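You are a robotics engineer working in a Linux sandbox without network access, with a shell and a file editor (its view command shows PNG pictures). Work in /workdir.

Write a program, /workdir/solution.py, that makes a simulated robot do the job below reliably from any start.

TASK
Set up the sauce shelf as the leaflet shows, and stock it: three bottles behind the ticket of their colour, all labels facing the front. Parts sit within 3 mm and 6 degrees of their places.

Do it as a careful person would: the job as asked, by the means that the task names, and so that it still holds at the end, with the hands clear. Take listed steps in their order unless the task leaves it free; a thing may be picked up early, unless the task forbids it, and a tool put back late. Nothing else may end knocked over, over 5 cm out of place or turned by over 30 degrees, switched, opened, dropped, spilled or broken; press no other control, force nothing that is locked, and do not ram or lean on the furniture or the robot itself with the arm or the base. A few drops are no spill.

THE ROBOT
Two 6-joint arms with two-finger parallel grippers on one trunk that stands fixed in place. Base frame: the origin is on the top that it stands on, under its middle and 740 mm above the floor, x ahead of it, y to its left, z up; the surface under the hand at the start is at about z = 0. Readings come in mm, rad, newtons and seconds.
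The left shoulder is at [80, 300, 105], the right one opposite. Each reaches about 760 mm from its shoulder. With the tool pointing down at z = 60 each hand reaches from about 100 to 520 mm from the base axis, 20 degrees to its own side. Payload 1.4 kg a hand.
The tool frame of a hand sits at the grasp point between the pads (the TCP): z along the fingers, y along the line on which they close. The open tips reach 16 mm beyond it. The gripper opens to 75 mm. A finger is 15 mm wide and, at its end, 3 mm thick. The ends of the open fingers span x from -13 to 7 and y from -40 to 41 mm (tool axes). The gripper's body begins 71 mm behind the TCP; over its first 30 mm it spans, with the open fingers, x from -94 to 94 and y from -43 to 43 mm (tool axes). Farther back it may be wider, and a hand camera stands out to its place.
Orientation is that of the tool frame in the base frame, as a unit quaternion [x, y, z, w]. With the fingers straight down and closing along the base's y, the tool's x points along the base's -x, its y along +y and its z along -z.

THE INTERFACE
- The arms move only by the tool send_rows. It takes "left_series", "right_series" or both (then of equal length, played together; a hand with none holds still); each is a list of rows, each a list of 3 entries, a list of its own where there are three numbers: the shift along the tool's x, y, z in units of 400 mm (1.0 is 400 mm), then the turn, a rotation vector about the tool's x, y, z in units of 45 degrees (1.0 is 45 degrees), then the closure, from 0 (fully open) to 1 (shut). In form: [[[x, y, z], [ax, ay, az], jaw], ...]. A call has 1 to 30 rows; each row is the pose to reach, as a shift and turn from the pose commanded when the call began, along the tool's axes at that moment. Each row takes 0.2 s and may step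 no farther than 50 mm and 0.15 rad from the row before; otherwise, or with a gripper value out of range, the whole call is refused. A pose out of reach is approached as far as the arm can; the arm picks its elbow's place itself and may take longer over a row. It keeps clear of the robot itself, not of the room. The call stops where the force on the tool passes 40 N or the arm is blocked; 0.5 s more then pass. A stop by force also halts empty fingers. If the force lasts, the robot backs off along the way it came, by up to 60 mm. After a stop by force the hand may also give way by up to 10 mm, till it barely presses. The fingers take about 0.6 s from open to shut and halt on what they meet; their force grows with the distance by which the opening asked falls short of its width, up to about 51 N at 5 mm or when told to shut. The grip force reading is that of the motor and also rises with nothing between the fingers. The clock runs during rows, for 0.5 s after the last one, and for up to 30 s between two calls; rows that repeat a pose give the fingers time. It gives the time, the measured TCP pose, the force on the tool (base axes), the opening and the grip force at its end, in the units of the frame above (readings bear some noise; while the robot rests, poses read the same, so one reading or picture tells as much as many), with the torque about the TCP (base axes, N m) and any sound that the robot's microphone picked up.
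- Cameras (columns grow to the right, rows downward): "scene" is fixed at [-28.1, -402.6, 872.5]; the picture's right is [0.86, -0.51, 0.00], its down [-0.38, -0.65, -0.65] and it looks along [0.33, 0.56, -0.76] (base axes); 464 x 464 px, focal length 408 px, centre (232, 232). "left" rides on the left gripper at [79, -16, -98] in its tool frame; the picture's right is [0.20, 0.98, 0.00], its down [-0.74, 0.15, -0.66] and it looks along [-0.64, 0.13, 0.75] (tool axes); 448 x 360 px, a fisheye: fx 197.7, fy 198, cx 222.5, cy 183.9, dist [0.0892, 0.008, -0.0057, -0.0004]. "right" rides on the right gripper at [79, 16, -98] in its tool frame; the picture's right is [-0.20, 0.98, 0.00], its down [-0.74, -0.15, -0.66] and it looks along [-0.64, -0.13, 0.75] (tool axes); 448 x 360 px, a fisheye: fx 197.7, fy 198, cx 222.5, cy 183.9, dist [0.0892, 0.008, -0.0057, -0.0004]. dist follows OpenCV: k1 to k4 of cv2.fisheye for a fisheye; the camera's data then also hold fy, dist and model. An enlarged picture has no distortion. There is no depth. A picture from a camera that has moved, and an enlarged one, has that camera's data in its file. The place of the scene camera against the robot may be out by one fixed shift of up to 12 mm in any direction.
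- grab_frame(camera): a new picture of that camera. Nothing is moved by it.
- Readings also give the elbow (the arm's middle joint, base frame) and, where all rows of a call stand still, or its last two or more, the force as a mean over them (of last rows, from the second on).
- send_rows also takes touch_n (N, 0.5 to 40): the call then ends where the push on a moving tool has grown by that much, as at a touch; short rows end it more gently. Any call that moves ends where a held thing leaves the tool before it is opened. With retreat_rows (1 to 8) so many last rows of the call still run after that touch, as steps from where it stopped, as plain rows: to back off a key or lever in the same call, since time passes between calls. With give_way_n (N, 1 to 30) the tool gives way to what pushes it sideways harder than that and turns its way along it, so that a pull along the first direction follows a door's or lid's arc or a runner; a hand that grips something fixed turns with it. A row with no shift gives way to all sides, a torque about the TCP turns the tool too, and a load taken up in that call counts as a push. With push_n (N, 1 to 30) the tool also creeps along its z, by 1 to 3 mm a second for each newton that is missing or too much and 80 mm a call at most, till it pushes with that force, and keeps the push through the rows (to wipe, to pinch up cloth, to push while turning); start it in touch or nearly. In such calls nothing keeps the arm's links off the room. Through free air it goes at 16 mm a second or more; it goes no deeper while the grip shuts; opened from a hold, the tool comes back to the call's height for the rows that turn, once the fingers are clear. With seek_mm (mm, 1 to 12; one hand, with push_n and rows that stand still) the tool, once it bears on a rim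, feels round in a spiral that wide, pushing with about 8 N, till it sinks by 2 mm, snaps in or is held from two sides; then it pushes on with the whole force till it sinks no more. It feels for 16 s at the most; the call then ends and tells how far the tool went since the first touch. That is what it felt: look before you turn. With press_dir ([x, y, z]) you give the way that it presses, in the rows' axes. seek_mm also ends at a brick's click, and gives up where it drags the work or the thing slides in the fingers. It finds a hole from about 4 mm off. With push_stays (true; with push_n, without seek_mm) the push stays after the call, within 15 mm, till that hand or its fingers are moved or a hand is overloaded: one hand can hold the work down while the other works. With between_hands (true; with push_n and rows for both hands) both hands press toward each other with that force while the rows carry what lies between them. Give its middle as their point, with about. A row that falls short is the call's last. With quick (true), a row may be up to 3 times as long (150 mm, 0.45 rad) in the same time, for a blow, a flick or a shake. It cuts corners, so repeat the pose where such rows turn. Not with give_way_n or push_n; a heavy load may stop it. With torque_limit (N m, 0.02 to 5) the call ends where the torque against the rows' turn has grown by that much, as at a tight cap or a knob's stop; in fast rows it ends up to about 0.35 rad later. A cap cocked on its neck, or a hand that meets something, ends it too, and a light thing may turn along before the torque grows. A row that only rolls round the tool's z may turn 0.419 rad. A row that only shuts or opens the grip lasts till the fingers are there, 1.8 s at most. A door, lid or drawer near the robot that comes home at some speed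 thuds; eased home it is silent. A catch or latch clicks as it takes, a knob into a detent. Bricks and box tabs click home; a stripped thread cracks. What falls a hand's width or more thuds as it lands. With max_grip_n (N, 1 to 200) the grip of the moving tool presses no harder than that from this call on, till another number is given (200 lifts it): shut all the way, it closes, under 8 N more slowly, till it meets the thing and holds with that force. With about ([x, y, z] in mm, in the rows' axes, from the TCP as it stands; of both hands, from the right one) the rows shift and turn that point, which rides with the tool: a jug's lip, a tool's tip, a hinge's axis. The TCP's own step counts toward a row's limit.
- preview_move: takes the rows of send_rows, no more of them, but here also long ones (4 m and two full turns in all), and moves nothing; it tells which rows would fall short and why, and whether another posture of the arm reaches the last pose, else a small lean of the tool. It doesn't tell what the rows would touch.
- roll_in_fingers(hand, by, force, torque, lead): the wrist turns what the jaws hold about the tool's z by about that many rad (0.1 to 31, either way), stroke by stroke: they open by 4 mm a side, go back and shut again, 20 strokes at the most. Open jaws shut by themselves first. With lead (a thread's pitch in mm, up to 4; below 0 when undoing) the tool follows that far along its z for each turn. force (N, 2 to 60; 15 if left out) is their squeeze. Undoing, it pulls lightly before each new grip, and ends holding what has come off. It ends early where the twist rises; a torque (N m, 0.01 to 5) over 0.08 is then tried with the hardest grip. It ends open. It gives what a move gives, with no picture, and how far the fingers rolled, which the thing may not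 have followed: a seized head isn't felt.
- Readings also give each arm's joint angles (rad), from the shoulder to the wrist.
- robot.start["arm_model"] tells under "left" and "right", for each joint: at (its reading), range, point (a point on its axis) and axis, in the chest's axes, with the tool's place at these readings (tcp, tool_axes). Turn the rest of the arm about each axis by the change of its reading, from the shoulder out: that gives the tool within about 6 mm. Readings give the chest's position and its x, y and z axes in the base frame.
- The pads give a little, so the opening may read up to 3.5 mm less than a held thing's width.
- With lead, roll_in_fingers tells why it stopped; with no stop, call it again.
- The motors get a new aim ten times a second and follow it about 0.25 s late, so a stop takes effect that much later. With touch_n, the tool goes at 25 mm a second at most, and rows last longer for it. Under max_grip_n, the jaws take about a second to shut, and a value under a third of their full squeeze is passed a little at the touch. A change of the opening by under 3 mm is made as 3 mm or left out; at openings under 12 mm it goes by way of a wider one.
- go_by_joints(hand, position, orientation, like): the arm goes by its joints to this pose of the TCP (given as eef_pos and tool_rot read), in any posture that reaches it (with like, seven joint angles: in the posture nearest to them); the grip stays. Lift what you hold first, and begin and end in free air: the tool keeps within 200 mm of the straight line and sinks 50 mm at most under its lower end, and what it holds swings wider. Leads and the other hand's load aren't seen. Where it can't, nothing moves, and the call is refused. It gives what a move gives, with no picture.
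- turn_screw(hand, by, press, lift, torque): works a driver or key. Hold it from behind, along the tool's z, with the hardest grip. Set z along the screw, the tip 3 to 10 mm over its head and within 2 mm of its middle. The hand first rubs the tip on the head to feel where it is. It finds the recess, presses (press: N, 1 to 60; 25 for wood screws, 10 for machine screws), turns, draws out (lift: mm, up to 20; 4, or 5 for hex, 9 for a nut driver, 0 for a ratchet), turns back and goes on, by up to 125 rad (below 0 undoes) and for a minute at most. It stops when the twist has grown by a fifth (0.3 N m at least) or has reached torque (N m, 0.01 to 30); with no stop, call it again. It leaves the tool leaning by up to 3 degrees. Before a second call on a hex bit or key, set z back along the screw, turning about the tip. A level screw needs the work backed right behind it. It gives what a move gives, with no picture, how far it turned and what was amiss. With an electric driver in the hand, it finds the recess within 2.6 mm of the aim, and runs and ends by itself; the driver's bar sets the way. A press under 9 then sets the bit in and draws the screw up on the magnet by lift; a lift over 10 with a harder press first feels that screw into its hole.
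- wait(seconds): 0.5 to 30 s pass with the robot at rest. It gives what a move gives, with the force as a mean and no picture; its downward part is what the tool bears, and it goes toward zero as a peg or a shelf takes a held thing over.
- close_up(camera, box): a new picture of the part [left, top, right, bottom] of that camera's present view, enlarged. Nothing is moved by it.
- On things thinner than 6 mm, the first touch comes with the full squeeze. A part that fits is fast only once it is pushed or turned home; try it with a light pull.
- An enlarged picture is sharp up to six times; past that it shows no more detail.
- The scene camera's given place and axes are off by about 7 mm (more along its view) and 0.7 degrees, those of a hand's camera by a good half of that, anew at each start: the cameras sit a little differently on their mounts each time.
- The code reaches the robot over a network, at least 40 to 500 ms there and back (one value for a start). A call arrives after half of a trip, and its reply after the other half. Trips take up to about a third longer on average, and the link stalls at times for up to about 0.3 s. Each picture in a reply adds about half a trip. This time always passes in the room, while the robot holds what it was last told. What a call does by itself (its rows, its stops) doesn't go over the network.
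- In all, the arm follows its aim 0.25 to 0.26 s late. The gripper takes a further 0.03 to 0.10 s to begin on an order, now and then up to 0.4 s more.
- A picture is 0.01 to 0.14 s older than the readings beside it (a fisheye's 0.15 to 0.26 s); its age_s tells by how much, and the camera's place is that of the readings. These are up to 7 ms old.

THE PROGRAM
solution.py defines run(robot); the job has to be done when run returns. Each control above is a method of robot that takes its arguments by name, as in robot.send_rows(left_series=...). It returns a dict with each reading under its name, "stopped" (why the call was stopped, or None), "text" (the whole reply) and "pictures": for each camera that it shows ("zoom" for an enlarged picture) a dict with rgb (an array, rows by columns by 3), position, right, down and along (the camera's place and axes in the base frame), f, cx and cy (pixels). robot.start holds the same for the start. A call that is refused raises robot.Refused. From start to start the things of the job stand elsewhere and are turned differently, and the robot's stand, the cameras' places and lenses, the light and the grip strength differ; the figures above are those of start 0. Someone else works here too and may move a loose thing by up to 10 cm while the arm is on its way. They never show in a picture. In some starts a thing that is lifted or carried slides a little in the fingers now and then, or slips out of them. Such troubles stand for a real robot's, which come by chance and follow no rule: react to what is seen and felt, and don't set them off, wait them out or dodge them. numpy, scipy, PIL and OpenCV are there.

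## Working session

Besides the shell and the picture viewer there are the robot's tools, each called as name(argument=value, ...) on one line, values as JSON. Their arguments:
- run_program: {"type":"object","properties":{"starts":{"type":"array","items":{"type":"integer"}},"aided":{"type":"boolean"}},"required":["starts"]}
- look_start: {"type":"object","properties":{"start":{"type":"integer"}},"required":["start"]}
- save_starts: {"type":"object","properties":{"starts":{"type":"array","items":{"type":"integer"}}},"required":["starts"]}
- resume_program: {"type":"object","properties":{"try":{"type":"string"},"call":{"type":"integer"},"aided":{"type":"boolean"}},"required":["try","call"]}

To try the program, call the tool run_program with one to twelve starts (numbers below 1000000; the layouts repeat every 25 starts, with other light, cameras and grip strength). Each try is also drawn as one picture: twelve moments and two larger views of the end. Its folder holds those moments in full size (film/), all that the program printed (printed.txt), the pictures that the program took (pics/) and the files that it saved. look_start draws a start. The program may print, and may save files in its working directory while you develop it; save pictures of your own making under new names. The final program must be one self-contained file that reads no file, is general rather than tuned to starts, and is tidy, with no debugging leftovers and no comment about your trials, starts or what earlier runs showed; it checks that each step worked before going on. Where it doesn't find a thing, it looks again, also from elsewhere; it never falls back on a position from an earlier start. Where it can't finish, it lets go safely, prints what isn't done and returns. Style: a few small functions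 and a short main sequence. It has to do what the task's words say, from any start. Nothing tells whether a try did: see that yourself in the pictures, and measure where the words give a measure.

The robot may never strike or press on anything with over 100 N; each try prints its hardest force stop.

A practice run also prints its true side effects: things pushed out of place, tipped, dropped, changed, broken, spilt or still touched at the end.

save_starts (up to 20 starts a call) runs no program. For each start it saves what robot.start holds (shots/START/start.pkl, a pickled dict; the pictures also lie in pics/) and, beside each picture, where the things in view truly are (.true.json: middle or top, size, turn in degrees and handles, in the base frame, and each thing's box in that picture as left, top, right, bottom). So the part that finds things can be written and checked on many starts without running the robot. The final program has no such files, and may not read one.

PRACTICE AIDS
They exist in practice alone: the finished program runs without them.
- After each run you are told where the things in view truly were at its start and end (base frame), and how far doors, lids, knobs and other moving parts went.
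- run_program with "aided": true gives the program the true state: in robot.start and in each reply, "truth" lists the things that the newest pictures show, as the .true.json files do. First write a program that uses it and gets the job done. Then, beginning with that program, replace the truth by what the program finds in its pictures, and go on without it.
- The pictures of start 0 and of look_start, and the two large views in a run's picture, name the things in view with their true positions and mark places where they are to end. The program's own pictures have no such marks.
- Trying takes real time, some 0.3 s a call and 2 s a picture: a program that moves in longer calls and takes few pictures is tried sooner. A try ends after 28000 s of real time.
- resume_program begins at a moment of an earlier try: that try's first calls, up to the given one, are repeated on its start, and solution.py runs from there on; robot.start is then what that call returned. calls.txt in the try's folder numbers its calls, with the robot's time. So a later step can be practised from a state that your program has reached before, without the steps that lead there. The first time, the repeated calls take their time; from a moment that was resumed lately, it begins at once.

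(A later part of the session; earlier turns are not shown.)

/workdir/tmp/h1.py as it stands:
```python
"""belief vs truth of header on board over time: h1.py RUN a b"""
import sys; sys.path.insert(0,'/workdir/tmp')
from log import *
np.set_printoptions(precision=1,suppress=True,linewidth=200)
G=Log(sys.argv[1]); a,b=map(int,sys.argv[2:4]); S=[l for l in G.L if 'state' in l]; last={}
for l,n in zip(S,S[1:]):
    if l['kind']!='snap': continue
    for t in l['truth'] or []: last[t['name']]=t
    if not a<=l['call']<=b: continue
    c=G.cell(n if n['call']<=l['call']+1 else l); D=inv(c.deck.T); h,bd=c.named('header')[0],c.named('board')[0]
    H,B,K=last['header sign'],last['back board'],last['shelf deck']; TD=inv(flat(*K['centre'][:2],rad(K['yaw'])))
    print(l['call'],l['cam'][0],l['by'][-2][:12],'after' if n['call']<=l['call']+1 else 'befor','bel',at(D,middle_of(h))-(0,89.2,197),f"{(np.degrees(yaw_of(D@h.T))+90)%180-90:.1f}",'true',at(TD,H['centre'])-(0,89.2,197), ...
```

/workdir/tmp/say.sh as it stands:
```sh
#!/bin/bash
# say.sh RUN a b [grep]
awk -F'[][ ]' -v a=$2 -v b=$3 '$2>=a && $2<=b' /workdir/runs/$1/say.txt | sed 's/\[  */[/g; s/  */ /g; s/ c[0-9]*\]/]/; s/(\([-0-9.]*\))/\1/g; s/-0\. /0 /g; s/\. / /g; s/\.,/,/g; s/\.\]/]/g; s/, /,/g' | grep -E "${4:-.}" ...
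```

```bash
cd /workdir && grep -n "LEANS\|STRAIGHT\|EASY.* 12,\|REVIEW \(board\|header\)" runs/031_start*/say.txt | cut -c6-150; n=$(grep -m1 "REVIEW" runs/031_start208/say.txt | awk -F'[[ ]' '{print $2}'); tmp/say.sh 031_start208 $n 900 | grep -v "REVIEW\|END" | cut -c1-150; python tmp/h1.py 031_start208 $n 900 | cut -c1-150; python tmp/score.py '031_*'
```

```text
031_start200/say.txt:860:[862 1587s c177] REVIEW board [-0.1 89.3 36.  -0.2 -0.  -0.1]
031_start200/say.txt:861:[862 1587s c177] REVIEW header [  0.4   0.4 135.4  -0.8   0.2   0. ]
031_start200/say.txt:881:[872 1612s c181] LEANS False [  0.4  89.2 196.4]
031_start200/say.txt:882:[872 1612s c181] STRAIGHT [  0.4  89.2 196.4]
031_start202/say.txt:813:[778 1406s c160] REVIEW board [ 0.3 89.4 36.  -1.6  0.1  0.2]
031_start202/say.txt:814:[778 1406s c160] REVIEW header [  0.3   0.5 135.6  -1.3   0.2   0.1]
031_start202/say.txt:832:[782 1418s c164] LEANS True [  0.7  93.4 196.4]
031_start202/say.txt:833:[782 1418s c164] EASY ('r', (0.66), ([61.,  0., 24.]), 80, 12, ([0., 0.]))
031_start202/say.txt:840:[803 1458s c165] LEANS False [  0.4  89.8 196.6]
031_start202/say.txt:841:[803 1458s c165] STRAIGHT [  0.4  89.8 196.6]
031_start203/say.txt:874:[952 2056s c262] REVIEW board [ -0.7  89.1  36.   -0.1   3.4 179.9]
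031_start203/say.txt:875:[952 2056s c262] REVIEW header [   0.4    0.3  136.1   -0.4    4.2 -179.9]
031_start203/say.txt:895:[960 2077s c267] LEANS True [ -1.5  96.2 197.1]
031_start203/say.txt:896:[960 2077s c267] EASY ('l', (0.96), ([ 0.,  0., 49.]), 30, 12, ([0., 0.]))
031_start203/say.txt:909:[986 2128s c269] LEANS False [ -1.   90.2 197.6]
031_start203/say.txt:910:[986 2128s c269] STRAIGHT [ -1.   90.2 197.6]
031_start205/say.txt:1077:[1052 2057s c252] REVIEW board [  0.5  89.3  36.2  -0.1   0.  180. ]
031_start205/say.txt:1078:[1052 2057s c252] REVIEW header [  -0.4    0.2  136.2    0.4   -0.  -180. ]
031_start205/say.txt:1099:[1058 2069s c258] LEANS False [  0.8  88.3 197.3]
031_start205/say.txt:1100:[1058 2069s c258] STRAIGHT [  0.8  88.3 197.3]
031_start208/say.txt:822:[792 1423s c171] REVIEW board [-0.  89.1 36.1 -0.9 -0.   0.2]
031_start208/say.txt:823:[792 1423s c171] REVIEW header [ -0.3  -0.2 136.  -13.2  -0.1  -0.2]
031_start208/say.txt:875:[864 1579s c182] LEANS True [ -0.4  94.1 197. ]
031_start208/say.txt:876:[864 1579s c182] EASY ('r', (0.68), ([61.,  0., 49.]), 70, 12, ([0., 0.]))
031_start208/say.txt:887:[889 1628s c184] LEANS False [ -0.8  88.5 197. ]
031_start208/say.txt:888:[889 1628s c184] STRAIGHT [ -0.8  88.5 197. ]
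031_start209/say.txt:1066:[956 1629s c191] REVIEW board [-0.4 89.  36.  -0.   0.1 -0.2]
031_start209/say.txt:1067:[956 1629s c191] REVIEW header [ -0.9   0.7 136.    4.1  -0.1   0.2]
031_start209/say.txt:1085:[960 1639s c194] LEANS False [ -0.9  87.8 197.1]
031_start209/say.txt:1086:[960 1639s c194] STRAIGHT [ -0.9  87.8 197.1]
031_start213/say.txt:813:[854 1581s c155] REVIEW board [-0.2 89.  36.  -0.8  0.   0.1]
031_start213/say.txt:814:[854 1581s c155] REVIEW header [ -0.5   0.8 135.   -7.2  -0.1   0.5]
031_start213/say.txt:839:[867 1611s c160] LEANS True [ -0.7  95.2 196.7]
031_start213/say.txt:840:[867 1611s c160] EASY ('r', (0.63), ([61.,  0., 24.]), 90, 12, ([0., 0.]))
031_start213/say.txt:851:[888 1657s c161] LEANS False [ -0.7  90.2 196.5]
031_start213/say.txt:852:[888 1657s c161] STRAIGHT [ -0.7  90.2 196.5]
031_start217/say.txt:998:[921 1780s c184] REVIEW board [-0.6 89.3 36.1 -1.6  0.  -0.2]
031_start217/say.txt:999:[921 1780s c184] REVIEW header [ -0.5   0.7 138.3   0.1  -0.1   0.1]
031_start217/say.txt:1019:[930 1803s c188] LEANS True [ -0.7  94.  199.3]
031_start217/say.txt:1020:[930 1803s c188] EASY ('l', (0.96), ([ 0.,  0., 49.]), 30, 12, ([0., 0.]))
031_start217/say.txt:1027:[946 1829s c189] LEANS False [ -0.7  88.9 199.5]
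031_start217/say.txt:1028:[946 1829s c189] STRAIGHT [ -0.7  88.9 199.5]
031_start222/say.txt:1344:[1311 3023s c311] REVIEW board [ -0.   89.1  36.   -0.    2.3 179.9]
031_start222/say.txt:1345:[1311 3023s c311] REVIEW header [   0.1   -0.4  138.1   -0.5    0.3 -179.7]
031_start222/say.txt:1431:[1350 3108s c326] LEANS True [ -0.5  93.6 198.7]
031_start222/say.txt:1432:[1350 3108s c326] EASY ('r', (0.86), ([ 0.,  0., 49.]), 70, 12, ([0., 0.]))
031_start222/say.txt:1449:[1387 3206s c329] LEANS False [ -0.   90.2 198.9]
031_start222/say.txt:1450:[1387 3206s c329] STRAIGHT [ -0.   90.2 198.9]
031_start223/say.txt:957:[950 1725s c173] REVIEW board [ 0.2 89.2 36.1 -0.1  0.1  0.1]
031_start223/say.txt:958:[950 1725s c173] REVIEW header [  0.8   0.4 136.1   0.4  -0.1   0. ]
031_start223/say.txt:983:[961 1749s c177] LEANS False [  1.2  89.6 197.3]
031_start223/say.txt:984:[961 1749s c177] STRAIGHT [  1.2  89.6 197.3]
[792 1423s] locate deck ok [(448,0.89)] [0 -0.1 0.2] [0 0 0]
[792 1423s] locate divider NO [(0,0.0),(0,0.0)] [0 0 -0] [0 0 0]
[792 1423s] locate divider NO [(0,0.0),(0,0.0)] [0 0 -0] [0 0 -0]
[792 1423s] locate divider NO [(8,0.91),(9,0.76)] [0 0 0] [0 0 -0]
[792 1423s] locate divider ok [(74,0.78),(72,0.76)] [0 -0.1 0.1] [-0.2 0 0 ]
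[792 1423s] locate fence ok [(129,0.97),(128,0.95)] [0 0.2 -0.2] [-0.2 0 -0.1]
[792 1423s] locate board ok [(31,0.95),(31,0.95)] [-0.2 0 -0.1] [0 0.1 0 ]
[792 1423s] locate header ok [(86,0.9),(89,0.98)] [-0.8 -0.3 -0.1] [-6.8 -0.3 0 ]
[792 1423s] locate yellow ticket ok [(76,1.0),(76,1.0)] [0 -0.1 -0.1] [-0.3 -0.2 -0.3]
[792 1423s] locate black ticket ok [(34,1.0),(34,1.0)] [0 -0.2 -0.6] [1 -0.2 0 ]
[792 1423s] locate green ticket ok [(52,1.0),(63,1.0)] [0.2 -0.4 -0.1] [-0.6 -0.4 -0.2]
[795 1433s] locate deck ok [(485,0.73),(483,0.73)] [1.1 -0.1 1.9] [0.3 -0.2 0.1]
[796 1433s] locate header ok [(119,0.6),(119,0.57)] [-0.1 -0.6 0.6] [-0.3 0.1 0 ]
[796 1433s] CHECK header [-0.3 -0.3 0.2 -13.7 0 -0.2]
[796 1433s] MARK
[796 1433s] PLAN header [('r',0.68,([61,0,24]),70,12,([-16,64])),('r',0.68,([61,0,24]),70,12,([-16,64]))]
[801 1448s] locate board NO [(70,0.53),(74,0.54)] [0 0 0] [0 0 -0]
[802 1448s] locate header NO [(34,0.15),(35,0.18)] [0 0 0] [0 0 -0]
[804 1454s] locate deck ok [(265,0.64),(265,0.66)] [0.4 2.4 -1.7] [-0.1 0 -0.4]
[805 1454s] locate header ok [(102,0.61),(102,0.62)] [-0.1 -0.9 0.6] [-0.2 0.2 0.1]
[810 1466s] SETBACK the right arm stopped short (held back)
[818 1483s] locate deck ok [(182,0.61),(181,0.59)] [-1.3 -3.2 -2.2] [-0.4 0.1 0.3]
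[819 1483s] locate header ok [(118,0.58),(118,0.61)] [-0.1 0.5 -0.3] [3.6 -0.1 0 ]
[819 1483s] CHECK header [-0.4 -0.4 0.5 -10.3 0.1 -0.1]
[819 1483s] MARK
[819 1483s] PLAN header [('r',0.59,([31,0,44]),70,12,([-16,64])),('r',0.72,([31,0,44]),70,12,([-16,64]))]
[823 1495s] locate board NO [(59,0.35),(59,0.46)] [0 0 -0] [0 0 -0]
[824 1495s] locate header NO [(28,0.15),(26,0.06)] [0 0 -0] [0 0 0]
[826 1500s] locate deck ok [(310,0.53),(310,0.54)] [-2.1 -3.3 -0.6] [-0.1 0 0.1]
[827 1500s] locate header NO [(132,0.52),(132,0.54)] [0 0 0] [0 0 -0]
[827 1500s] SETBACK the deck is not where it was
[842 1532s] locate deck ok [(532,0.87)] [2.8 -1.8 -2.8] [-0.4 0 -0.3]
[844 1537s] locate deck ok [(314,0.64),(296,0.66)] [-0.1 0.2 -1 ] [0 0 -0.3]
[845 1537s] locate header NO [(122,0.54),(122,0.5)] [0 0 0] [0 0 0]
[848 1545s] locate deck ok [(400,0.65),(402,0.62)] [0.9 -1.3 -0.2] [0.1 -0.2 0.4]
[849 1545s] locate header ok [(113,0.6),(113,0.6)] [0.5 0.1 -0.7] [1 0 -0]
[849 1545s] CHECK header [-0.2 -0.3 0.3 -9.4 0 -0.1]
[849 1545s] MARK
[851 1552s] locate deck ok [(181,0.71),(181,0.69)] [0 1.7 -0.6] [0.7 0.5 0.6]
[852 1552s] locate deck ok [(51,0.92)] [-0.3 0.3 -0.3] [0.1 0 0 ]
[852 1552s] locate board ok [(97,0.6)] [-0.2 0.1 0.2] [0.2 0 0 ]
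[852 1552s] locate header NO [(46,0.34)] [0 0 0] [0 0 -0]
[857 1565s] locate deck ok [(158,0.68),(165,0.73)] [-6.5 -2.4 1.9] [0.5 0.4 -0.6]
[858 1565s] locate deck ok [(35,0.97)] [1 -0.1 0.2] [-0.1 0 0.1]
[858 1565s] locate board ok [(83,0.72)] [0 -0.3 0.2] [-0.1 0.1 0 ]
[858 1565s] locate header NO [(22,0.2)] [0 0 0] [0 0 -0]
[863 1579s] locate deck ok [(363,0.78),(364,0.78)] [3.2 2.9 0.3] [0 -0.1 -0.4]
[864 1579s] locate deck ok [(67,0.85)] [-0.2 -0.1 0.4] [0 -0.1 -0.1]
[864 1579s] locate board ok [(176,0.84)] [-0.3 0.2 0.1] [0.4 0.1 0 ]
[864 1579s] locate header ok [(127,0.79)] [0 0.1 0.1] [-0.2 0 0 ]
[864 1579s] LEANS True [-0.4 94.1 197 ]
[864 1579s] EASY ('r',0.68,([61,0,49]),70,12,([0,0]))
[869 1592s] locate board NO [(57,0.58),(57,0.58)] [0 0 0] [0 0 -0]
[870 1592s] locate header NO [(28,0.19),(28,0.19)] [0 0 0] [0 0 0]
[872 1597s] locate deck ok [(237,0.91),(241,0.84)] [-0.6 2.6 2.6] [0.2 0.2 0.3]
[873 1597s] locate header ok [(108,0.89),(109,0.87)] [-0.6 -0.8 0.1] [-2.8 0 -0.1]
[880 1612s] SETBACK the fingers did not close well on the header
[885 1622s] MARK
[888 1628s] locate deck ok [(285,0.73),(285,0.71)] [1.2 1.5 1 ] [0.2 -0.1 0.1]
[889 1628s] locate deck ok [(63,0.91)] [-0.6 0.2 -0.2] [0 0 0.1]
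[889 1628s] locate board ok [(109,0.87)] [0 0 -0.1] [2.1 0 0 ]
[889 1628s] locate header ok [(63,0.83)] [0.1 -0.3 -0.1] [0.2 0 0 ]
[889 1628s] LEANS False [-0.8 88.5 197 ]
[889 1628s] STRAIGHT [-0.8 88.5 197 ]
[891 1635s] FINISHED
792 l views_of befor bel [ 0.3  5.5 -0.4] -0.0 true [0.6 5.3 0. ] 0.0 | board bel [-0.  1.  0.] true [0.1 2.2 0. ] 
795 l look_at after bel [-0.5  8.1 -1. ] 0.0 true [0.6 5.3 0. ] 0.0 | board bel [-0.1  1.   0. ] true [0.1 2.2 0. ] 
796 l glance after bel [-0.5  7.9 -0.5] 0.1 true [0.6 5.3 0. ] 0.0 | board bel [-0.1  0.9  0.1] true [0.1 2.2 0. ] 
801 r go_and_see after bel [-0.5  7.9 -0.5] 0.1 true [0.6 5.3 0. ] 0.0 | board bel [-0.1  0.9  0.1] true [0.1 2.2 0. ] 
802 r glance befor bel [-0.5  7.9 -0.5] 0.1 true [0.6 5.3 0. ] 0.0 | board bel [-0.1  0.9  0.1] true [0.1 2.2 0. ] 
804 r look_at after bel [-0.5  7.9 -0.5] 0.1 true [0.6 5.3 0. ] 0.0 | board bel [-0.1  0.9  0.1] true [0.1 2.2 0. ] 
805 r glance befor bel [-0.5  7.9 -0.5] 0.1 true [0.6 5.3 0. ] 0.0 | board bel [-0.1  0.9  0.1] true [0.1 2.2 0. ] 
811 s w befor bel [-0.5  7.6  0. ] 0.1 true [-1.3 -7.2  0. ] 0.0 | board bel [-0.1  0.8  0.1] true [-0.2 -1.9  0. ] 
818 l look_at after bel [-0.5  7.6  0. ] 0.1 true [-0.2 -1.9  0. ] 0.0 | board bel [-0.1  0.8  0.1] true [-0.5  0.1  0. ] 
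819 l glance after bel [-0.6  6.3  0.1] 0.1 true [-0.2 -1.9  0. ] 0.0 | board bel [-0.1  0.8  0.1] true [-0.5  0.1  0. ] 
823 r go_and_see after bel [-0.6  6.3  0.1] 0.1 true [-0.2 -1.9  0. ] 0.0 | board bel [-0.1  0.8  0.1] true [-0.5  0.1  0. ] 
824 r glance befor bel [-0.6  6.3  0.1] 0.1 true [-0.2 -1.9  0. ] 0.0 | board bel [-0.1  0.8  0.1] true [-0.5  0.1  0. ] 
826 r look_at after bel [-0.6  6.3  0. ] 0.1 true [-0.2 -1.9  0. ] 0.0 | board bel [-0.1  0.8  0.1] true [-0.5  0.1  0. ] 
827 r glance after bel [-0.6  6.3  0. ] 0.1 true [-0.2 -1.9  0. ] 0.0 | board bel [-0.1  0.8  0.1] true [-0.5  0.1  0. ] 
828 s w befor bel [-0.6  6.3  0. ] 0.1 true [-0.2 -1.9  0. ] 0.0 | board bel [-0.1  0.8  0.1] true [-0.5  0.1  0. ] 
835 l find_again befor bel [-0.6  6.3  0. ] 0.1 true [-0.2 -1.9  0. ] 0.0 | board bel [-0.1  0.8  0.1] true [-0.5  0.1  0. ] 
837 l find_again befor bel [-0.6  6.3  0. ] 0.1 true [-0.2 -1.9  0. ] 0.0 | board bel [-0.1  0.8  0.1] true [-0.5  0.1  0. ] 
839 l find_again befor bel [-0.6  6.3  0. ] 0.1 true [-0.2 -1.9  0. ] 0.0 | board bel [-0.1  0.8  0.1] true [-0.5  0.1  0. ] 
842 l find_again befor bel [-0.6  6.3  0. ] 0.1 true [-0.2 -1.9  0. ] 0.0 | board bel [-0.1  0.8  0.1] true [-0.5  0.1  0. ] 
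844 l look_at after bel [-0.6  6.3  0.1] 0.1 true [-0.2 -1.9  0. ] 0.0 | board bel [-0.1  0.8  0.1] true [-0.5  0.1  0. ] 
845 l glance befor bel [-0.6  6.3  0.1] 0.1 true [-0.2 -1.9  0. ] 0.0 | board bel [-0.1  0.8  0.1] true [-0.5  0.1  0. ] 
848 l look_at after bel [-0.6  6.3  0.1] 0.1 true [-0.2 -1.9  0. ] 0.0 | board bel [-0.1  0.8  0.1] true [-0.5  0.1  0. ] 
849 l glance after bel [-0.4  6.  -0.1] 0.1 true [-0.2 -1.9  0. ] 0.0 | board bel [-0.1  0.8  0.1] true [-0.5  0.1  0. ] 
851 l leans after bel [-0.4  6.  -0.2] 0.1 true [-0.2 -1.9  0. ] 0.0 | board bel [-0.1  0.8  0.1] true [-0.5  0.1  0. ] 
852 l leans befor bel [-0.4  6.  -0.2] 0.1 true [-0.2 -1.9  0. ] 0.0 | board bel [-0.1  0.8  0.1] true [-0.5  0.1  0. ] 
857 r leans after bel [-0.4  5.6 -0.2] 0.1 true [-0.2 -1.9  0. ] 0.0 | board bel [-0.1  0.7  0.1] true [-0.5  0.1  0. ] 
858 r leans befor bel [-0.4  5.6 -0.2] 0.1 true [-0.2 -1.9  0. ] 0.0 | board bel [-0.1  0.7  0.1] true [-0.5  0.1  0. ] 
863 l leans after bel [-0.4  5.6 -0.2] 0.1 true [-0.2 -1.9  0. ] 0.0 | board bel [-0.2  0.6  0.1] true [-0.5  0.1  0. ] 
864 l leans befor bel [-0.4  5.6 -0.2] 0.1 true [-0.2 -1.9  0. ] 0.0 | board bel [-0.2  0.6  0.1] true [-0.5  0.1  0. ] 
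869 r go_and_see after bel [-0.4  4.9 -0. ] 0.1 true [-0.2 -1.9  0. ] 0.0 | board bel [-0.2  0.3  0.1] true [-0.5  0.1  0. ] 
870 r glance befor bel [-0.4  4.9 -0. ] 0.1 true [-0.2 -1.9  0. ] 0.0 | board bel [-0.2  0.3  0.1] true [-0.5  0.1  0. ] 
872 r look_at after bel [-0.4  4.9 -0. ] 0.1 true [-0.2 -1.9  0. ] 0.0 | board bel [-0.2  0.3  0.1] true [-0.5  0.1  0. ] 
873 r glance befor bel [-0.4  4.9 -0. ] 0.1 true [-0.2 -1.9  0. ] 0.0 | board bel [-0.2  0.3  0.1] true [-0.5  0.1  0. ] 
881 s w befor bel [-0.8  5.7 -0.1] 0.0 true [-0.5 -6.   0. ] 0.0 | board bel [-0.2  0.3  0.1] true [-0.2 -1.9  0. ] 
888 l leans after bel [-0.9  5.7 -0.1] 0.0 true [-0.5 -6.   0. ] 0.0 | board bel [-0.2  0.2  0.1] true [-0.2 -1.9  0. ] 
889 l leans befor bel [-0.9  5.7 -0.1] 0.0 true [-0.5 -6.   0. ] 0.0 | board bel [-0.2  0.2  0.1] true [-0.2 -1.9  0. ] 
892 s <module> after bel [-0.8 -0.7  0. ] 0.1 true [-0.5 -6.   0. ] 0.0 | board bel [-0.2 -2.1  0.1] true [-0.2 -1.9  0. ] 
031_start200 15 
031_start202 15 
031_start203 16 mild(-64, 59.5):[1.1, 2.2, 0.0],4 mild(-64, 7.5):[-1.3, 3.2, 0.0],-3 mild(-64, -44.5):[-1.9, 2.1, 0.0],-1 medium(0, 7.5):[-0.1, 2.5, 0.0],-2
031_start205 15 mild(-64, -44.5):[-0.7, 0.2, 0.0],-6 medium(0, 7.5):[0.3, 2.9, 0.0],-3
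031_start208 15 header(0, 88.7):[-0.5, -5.5, 0.0],0
031_start209 15 mild(-64, 7.5):[0.5, 0.2, 0.0],4
031_start213 17 mild(-64, 7.5):[0.5, 0.4, 0.0],-11 mild(-64, 59.5):[-1.1, 2.2, 0.0],-4 medium(0, -44.5):[-0.9, 2.2, 0.0],-4
031_start215 16 front(0, -73):[330.6, 113.8, -5.0],71 header(0, 88.7):[0.9, -14.6, -90.0],4 price(-64, -92.3):[-285.3, 266.8, -17.0],176 mild(-64, 59.5):[-187.5, -5.3, -36.0],-148 mild(-64, -44.5):[-109.9, 12.6, -36.0],127 mild(-64, -44.5):[-301.3, -123.6, -36.0],-172 price(-64, -92.3):[-129.7, 256.7, -17.0],176 medium(0, 59.5):[-359.3, 1.4, -36.0],160 medium(0, -44.5):[-255.8, 16.8, -36.0],-123 medium(0, -44.5):[-178.2, -69.3, -36.0],107 price(-64, -92.3):[-207.5, 261.7, -17.0],176
031_start217 15 
031_start219 13 front(0, -73):[-324.0, -35.0, -5.0],81 header(0, 88.7):[56.0, 35.3, -172.0],9 mild(-64, -44.5):[329.0, -39.5, -36.0],35 mild(-64, 59.5):[447.0, 48.5, -36.0],26 medium(0, -44.5):[347.0, -39.5, -36.0],-25 medium(0, 59.5):[174.0, 27.5, -36.0],-76 hot(64, -44.5):[10.0, -176.5, -36.0],60 hot(64, 7.5):[317.0, 25.5, -36.0],0
031_start222 16 mild(-64, 7.5):[-0.3, 2.4, 0.0],-8 medium(0, 7.5):[0.1, 1.6, 0.0],-4
031_start223 15 mild(-64, 59.5):[-3.5, -0.3, 0.0],0 mild(-64, 7.5):[0.9, 2.6, 0.0],0 medium(0, 59.5):[-0.7, 1.5, 0.0],-4
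```

```bash
cd /workdir; ls; wc -l src/*; cat src/handle.py
```

```text
build.py
old
pics
runs
shots
solution.py
src
start0
tmp
      0 src/__pycache__
     91 src/belief.py
    202 src/body.py
    158 src/geo.py
    341 src/handle.py
    334 src/job.py
     79 src/label.py
    171 src/motion.py
    278 src/plan.py
    138 src/room.py
    159 src/shapes.py
    264 src/sight.py
    277 src/survey.py
   2492 total
from plan import *

CLOSING = spread((0.5, 2.0, 0.5), (2.0, 0.5, 2.0))
SLIDE = spread((5.0, 0.2, 5.0), (0.3, 4.0, 0.3))
SHOVED = np.diag(spread((6, 6, 0), (0, 0, 2.5)))
UNSEATED = np.diag(spread((0.5, 0.5, 4.0), (2.0, 2.0, 0.2)))
LEANING = np.diag(spread(0, (2.0, 0, 0)))
RUBBING = [(9 * np.sin(a), 2.5 * np.sin(4 * a)) for a in np.linspace(0, 2 * np.pi, 23)]
HOVER = 1.5
BESIDE = sorted(itertools.product((0, 2.5, -2.5, 5, -5), (0, 0.8, -0.8, 1.6, -1.6)), key=lambda p: np.hypot(p[0], 3.3 * p[1]))


class Missing(Setback):
    """A thing, or the block that it sits on, is not seen where it was."""

    def __init__(self, thing):
        while isinstance(thing.parent, Frame):
            thing = thing.parent
        super().__init__(f"the {thing.shape.name} is not where it was")
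        self.thing = thing


def standing(mm, degrees):
    return spread((mm, mm, 0.1), (0.05, 0.05, degrees))


def in_tool_axes(thing, sigma):
    """A doubt about a held thing that is given in the axes of the tool."""
    return adjoint(inv(thing.on_parent)) * sigma


def slack_of(thing):
    """How a thing may have shifted unseen."""
    if isinstance(thing.parent, Arm):
        return in_tool_axes(thing, SLIDE)
    if is_round(thing.shape) or not thing.parent:
        return SHOVED
    return LEANING if thing.shape is BOARD and thing.done else UNSEATED


def glance(cell, arm, thing, picture=None):
    """Locates a thing in an enlarged picture; tells whether it was found."""
    picture = picture or cell.zoom(arm.side, corners_of(thing))
    found = cell.locate(picture, thing, slack=slack_of(thing), count=14)
    if found and is_round(thing.shape):
        read_label(cell, picture, thing)
    return found


def view_block(cell, arm, block):
    """Locates a thing with the parts on it in a whole picture."""
    return cell.locate(cell.snap(arm.side), block, cell.parts_on(block), slack=slack_of(block))


def look_at(cell, arm, thing):
    """Looks at a thing aslant from above; tells whether it is there, or None if that can't be seen."""
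    point, across = middle_of(thing), thing.T[:3, 1]

    def liking(Q, rays):
        return abs(rays @ across) - rays[:, 2] + in_sight(cell, point, point - 200 * rays, thing)

    if not look_from(cell, arm, point, 240, liking):
        return None
    if thing.parent:
        view_block(cell, arm, thing.parent.parent or thing.parent)
    return glance(cell, arm, thing)


def moved(before, now, mm, degrees):
    off = untwist(inv(before) @ now)
    return norm(off[:3]) > mm or norm(off[3:]) > rad(degrees)


def holding(arm):
    """Whether the fingers stand as far apart as the grasp asks; on a cap they may rest on the shoulder at first."""
    width = arm.grasp.width
    return max(width - 4.5, 1.2) < arm.gap < width + (6.0 if width > 30 else 2.5)


def go_and_see(cell, thing, hold):
    """Takes the open hand to just outside a thing, and makes sure of where that is."""
    arm, planned = hold.arm, thing.T
    arm.opening = opening_for(thing, hold.grasp, False)
    travel(cell, arm, arm.ik(planned @ hold.outside)[0])
    sure = isinstance(thing.parent, Arm) or thing.parent and view_block(cell, arm, thing.parent)
    if not glance(cell, arm, thing) and not sure:
        if not look_at(cell, arm, thing):
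            raise Missing(thing)
        travel(cell, arm, arm.ik(planned @ hold.outside)[0])
    if moved(planned, thing.T, 14, 12):
        raise Setback(f"the {thing.shape.name} has moved")


def close_on(cell, thing, hold):
    arm, tool = hold.arm, thing.T @ hold.grasp.tool
    glide(cell, arm, thing.T @ hold.outside, tool, mm=10.0)
    settle(cell, arm, tool, within=2.0, tries=2)
    arm.grasp = hold.grasp
    grip(cell, arm, 0)
    if not holding(arm):
        grip(cell, arm, opening_for(thing, hold.grasp, False))
        glide(cell, arm, thing.T @ hold.outside)
        raise Setback(f"the fingers did not close well on the {thing.shape.name}")


def pick_up(cell, thing, hold):
    """Takes hold of a thing; returns where it was."""
    go_and_see(cell, thing, hold)
    close_on(cell, thing, hold)
    arm, start = hold.arm, thing.T
    if not isinstance(thing.parent, Arm):
        thing.home = place_of(thing)
    arm.held = thing
    thing.move_onto(arm)
    # The pads centre the thing between them and lay it flat.
    thing.doubt(in_tool_axes(thing, CLOSING))
    centred = twist(untwist(thing.local @ hold.grasp.tool) * [1, 0, 1, 0, 1, 0]) @ inv(hold.grasp.tool)
    cell.belief.pin(arm, thing, centred, (adjoint(centred) / spread(0.4, 0.5)[:, None])[1::2])
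    return start


def lift_out(cell, arm, start, hold):
    """Draws the load out of its place; if it jams, it is set back."""
    thing = arm.held
    steps = start @ hold.way[::-1] @ inv(thing.on_parent)
    for T in steps[1:-1]:
        glide(cell, arm, T, mm=7.0)
        if T[2, 3] - arm.T[2, 3] > 5:
            nudge(cell, arm, T)
        if T[2, 3] - arm.T[2, 3] > 5:
            glide(cell, arm, steps[0], mm=7.0)
            let_go(cell, hold)
            raise Setback(f"the {thing.shape.name} jams")
    glide(cell, arm, steps[-1])


def tool_for(arm, hold, height, beside=(0, 0)):
    """The tool's pose that has its load so high over its place, leaning as on its way."""
    foot = pose(feet_of(arm.held).mean(0))
    steps = inv(foot) @ hold.way[::-1] @ foot
    lean = np.interp(height, steps[:, 2, 3], np.arcsin(steps[:, 2, 1]))
    return pose_of(hold.place) @ foot @ pose((*beside, height), turn(0, lean)) @ inv(foot) @ inv(arm.held.on_parent)


def feet_off(thing, place):
    """How far the thing's feet are from where they belong, in the axes of the place."""
    return carry(inv(pose_of(place)) @ thing.T, feet_of(thing)) - feet_of(thing)


def look_at_feet(cell, hold, *eyes):
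    """Locates the load and what it goes onto in one picture from each of these arms."""
    thing, parent, feet = hold.arm.held, hold.place.parent, feet_of(hold.arm.held)
    around = feet.mean(0) + [(x, y, z) for x in (-55, 55) for y in (-35, 35) for z in (0, -15)]
    points = np.vstack([feet, feet + (0, 0, 118 if is_round(thing.shape) else 45), around])
    for arm in eyes:
        picture = cell.zoom(arm.side, np.vstack([carry(T, points) for T in (thing.T, pose_of(hold.place))]))
        cell.locate(picture, parent, cell.parts_on(parent), slack=slack_of(parent) if parent.parent and arm.held else None, count=12)
        glance(cell, arm, thing, picture)


def watch(cell, arm, hold):
    """Takes the free arm to where its camera sees the face of the other's load; tells whether it got there."""
    thing, parent = hold.arm.held, hold.place.parent
    point, across = at(thing.T, 3 * UP), thing.T[:3, 1]

    def liking(Q, rays):
        return 3 * abs(rays @ across) + 2 * in_sight(cell, point, point - 200 * rays, thing)

    return look_from(cell, arm, point, 220, liking) and view_block(cell, arm, parent.parent or parent)


def urge(cell, arm, poses):
    """Shifts the command as these poses go; the soft joints turn what is left of it into a light push."""
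    Q = arm.ik(np.array(poses))[0]
    play(cell, arm, arm.command + Q[1:] - Q[0])


def lower(cell, arm, hold, start, end):
    urge(cell, arm, [tool_for(arm, hold, height) for height in np.linspace(start, end, 3 + int(abs(start - end) / 3))])


def sinks_in(cell, arm, hold, depth):
    """Presses a load lightly on its place, and rubs it to and fro if it bears on the rim; tells whether it has entered."""
    lower(cell, arm, hold, feet_off(arm.held, hold.place)[:, 2].max(), depth - 9)
    if feet_off(arm.held, hold.place)[:, 2].max() > depth - 4.5:
        urge(cell, arm, [tool_for(arm, hold, depth, beside) for beside in RUBBING])
    return feet_off(arm.held, hold.place)[:, 2].max() < depth - 4.5


def bottoms_out(cell, arm, hold):
    """Tells whether the header bears on its place; if it has gone down beside the board, it gives to a light push."""
    lower(cell, arm, hold, -2.0, -12.0)
    below = tool_for(arm, hold, 0)[2, 3] - arm.T[2, 3]
    lower(cell, arm, hold, -12.0, -2.0)
    return below < 6.5


def insert(cell, arm, hold):
    """Lowers a plate into its slots, or the header onto the board; if it bears on the rim, it is tried again."""
    thing, depth, trim, eyes = arm.held, depth_at(arm.held, hold.place), 0.0, [arm]
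    hover, top = depth + 2.5, depth + min(14, hold.way[0, 2, 3] - depth + 2)
    clear = [step for step in hold.way if at(step, feet_of(thing).mean(0))[2] > feet_of(thing)[0, 2] + depth]
    glide(cell, arm, *pose_of(hold.place) @ np.array(clear) @ inv(thing.on_parent), mm=10.0)
    for attempt, beside in enumerate(BESIDE[:1] * 4 + BESIDE):
        if attempt == 2 * (thing.shape is not HEADER) and watch(cell, cell.other(arm), hold):
            eyes.append(cell.other(arm))
            look_at_feet(cell, hold, *eyes)
        for again in range(3):
            trim = swoop(cell, arm, tool_for(arm, hold, top, beside), tool_for(arm, hold, hover, beside), trim)
            if not again and (attempt < 5 or attempt % 4 == 0):
                look_at_feet(cell, hold, *eyes)
            if (abs(feet_off(thing, hold.place) - (*beside, hover)) < (1.2, 0.6, 2.2)).all():
                break
        if sinks_in(cell, arm, hold, depth):
            lower(cell, arm, hold, depth - 9, -2.0)
            borne = thing.shape is not HEADER or bottoms_out(cell, arm, hold)
            look_at_feet(cell, hold, *eyes)
            if borne and (abs(feet_off(thing, hold.place)) < (4, 3, 0.45 * depth)).all():
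                return park(cell, cell.other(arm))
            glide(cell, arm, *(tool_for(arm, hold, height) for height in (depth - 7, hover + 4)), mm=7.0)
    raise Setback(f"the {thing.shape.name} did not go in")


def enter_lane(cell, arm, hold):
    """Takes a bottle down past the rims of its lane; if it lands on one, it is raised and aimed farther back."""
    thing = arm.held
    for back in (0, 1.5, 3):
        over, low = pose_of(hold.place) @ pose((0, back, 0)) @ hold.way[1:3] @ inv(thing.on_parent)
        glide(cell, arm, over, mm=10.0)
        settle(cell, arm, over, carry(thing.on_parent, feet_of(thing)), within=1.5)
        glide(cell, arm, over @ twist(0.6 * untwist(inv(over) @ low)), mm=8.0)
        if feet_off(thing, hold.place)[:, 2].mean() < 35.5:
            return glide(cell, arm, *pose_of(hold.place) @ hold.way[2:-1] @ inv(thing.on_parent), mm=10.0)
        look_at_feet(cell, hold, arm)
    raise Setback(f"the {thing.shape.name} did not get into its lane")


def run_up(cell, arm, hold):
    """A step of the tool from which a swoop takes a bottle nearly straight down, so that it spares its neighbours."""
    tool, axis = tool_for(arm, hold, 0), carry(arm.held.on_parent, [0 * UP, 84 * UP])
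    q, backs = arm.ik(tool)[0], cell.rng.choice((-1, 1), (4000, 6)) * cell.rng.uniform(1, 2.5, (4000, 6)) * (DRAG + 0.004)
    moves = (carry(arm.fk(q + backs), axis) - carry(tool, axis)) @ pose_of(hold.place)[:3, :3]
    back = backs[norm((moves - 5 * UP) * (0.5, 1.0, 0.4)).max(1).argmin()]
    return inv(tool) @ arm.fk(q + back + np.sign(back) * DRAG)


def aim(cell, arm, hold, look):
    """Brings a bottle in its lane to just over its place; the first swoops end higher and only serve to learn."""
    trim, back = 0.0, run_up(cell, arm, hold)
    for x, y, z in [(0, hold.way[-2, 1, 3], 4), (0, 0, 4)][not look:] + [(0, 0, HOVER)] * 3:
        tool = tool_for(arm, hold, z, (x, y))
        trim = swoop(cell, arm, tool @ back, tool, trim)
        if z == HOVER and (abs(feet_off(arm.held, hold.place).mean(0) - (x, y, z)) < (0.8, 0.8, 2)).all():
            return
        if z > HOVER and look:
            look_at_feet(cell, hold, arm)


def stand(cell, arm, hold):
    """Lowers a bottle into its lane, or until it stands on the bench."""
    thing = arm.held
    if hold.place.parent:
        enter_lane(cell, arm, hold)
        aim(cell, arm, hold, look=True)
    else:
        glide(cell, arm, tool_for(arm, hold, 14), mm=10.0)
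        lower(cell, arm, hold, min(feet_off(thing, hold.place)[:, 2].mean(), 15), -7.0)
    if feet_off(thing, hold.place)[:, 2].mean() > 9:
        raise Setback(f"the {thing.shape.name} did not come down")


def bring_over(cell, hold):
    """Carries the load to where its way into a place starts, and looks at it there."""
    arm, thing, parent = hold.arm, hold.arm.held, hold.place.parent
    planned, before = pose_of(hold.place), thing.on_parent
    travel(cell, arm, arm.ik(planned @ hold.way[0] @ inv(before))[0])
    if parent and not view_block(cell, arm, parent):
        if view_block(cell, arm, parent.parent or parent) is False and not thing.setbacks:
            raise Missing(parent)
    glance(cell, arm, thing)
    if not holding(arm) or moved(before, thing.on_parent, 14, 10) or moved(planned, pose_of(hold.place), 14, 6):
        raise Setback(f"the {thing.shape.name} or its place has shifted")


def open_and_leave(cell, thing, hold):
    arm = hold.arm
    outside = arm.T @ inv(hold.grasp.tool) @ hold.outside
    arm.held = None
    if not (is_round(thing.shape) and hold.place.parent):
        play(cell, arm, [arm.read])
    grip(cell, arm, opening_for(thing, hold.grasp, True))
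    glide(cell, arm, outside, mm=10.0)


def let_go(cell, hold):
    """Leaves the load in its place and looks at how it sits."""
    arm, thing, place = hold.arm, hold.arm.held, hold.place
    if is_round(thing.shape):
        local = inv(place.parent.T) @ thing.T if place.parent else thing.T
        thing.put(place.parent, flat(*local[:2, 3], yaw_of(local), place.local[2, 3]), standing(1.5, 1.5))
        thing.gauged = False
    else:
        thing.put(*place, spread((0.5, 0.5, 0.3), (2.0, 0.2, 0.3)))
    open_and_leave(cell, thing, hold)
    if place.parent:
        cell.locate(cell.snap(arm.side), place.parent)
    thing.checked = glance(cell, arm, thing) and kind(thing) not in ("board", "header")


def put_down(cell, hold):
    """Sets the load in its place."""
    bring_over(cell, hold)
    (stand if is_round(hold.arm.held.shape) else insert)(cell, hold.arm, hold)
    let_go(cell, hold)


def shift(cell, bottle, place):
    """Lifts a bottle just clear of the deck, and moves it by as much as it was measured to be off its place."""
    step = inv(bottle.on_parent) @ place.local
    hold = easy_hold(cell, bottle, np.array([pose(9 * UP), step, np.eye(4)]), 0.1 * bottle.shifts)
    park(cell, cell.other(hold.arm))
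    pick_up(cell, bottle, hold)
    hold = hold._replace(place=Place(place.parent, bottle.home.local @ step))
    with contextlib.suppress(Setback):
        aim(cell, hold.arm, hold, look=False)
    let_go(cell, hold)


def move(cell, thing, legs):
    """Carries out the first of the legs; if it ends in the air, the other hand takes the thing over."""
    pick, put = legs[0]
    park(cell, cell.other(pick.arm))
    if not pick.arm.held:
        lift_out(cell, pick.arm, pick_up(cell, thing, pick), pick)
    if len(legs) > 1 and kind(thing) not in ("bottle", "ticket"):
        bring_over(cell, put)
        pick_up(cell, thing, legs[1].pick)
        open_and_leave(cell, thing, put)
        park(cell, put.arm)
    else:
        put_down(cell, put)wc: src/__pycache__: Is a directory
```

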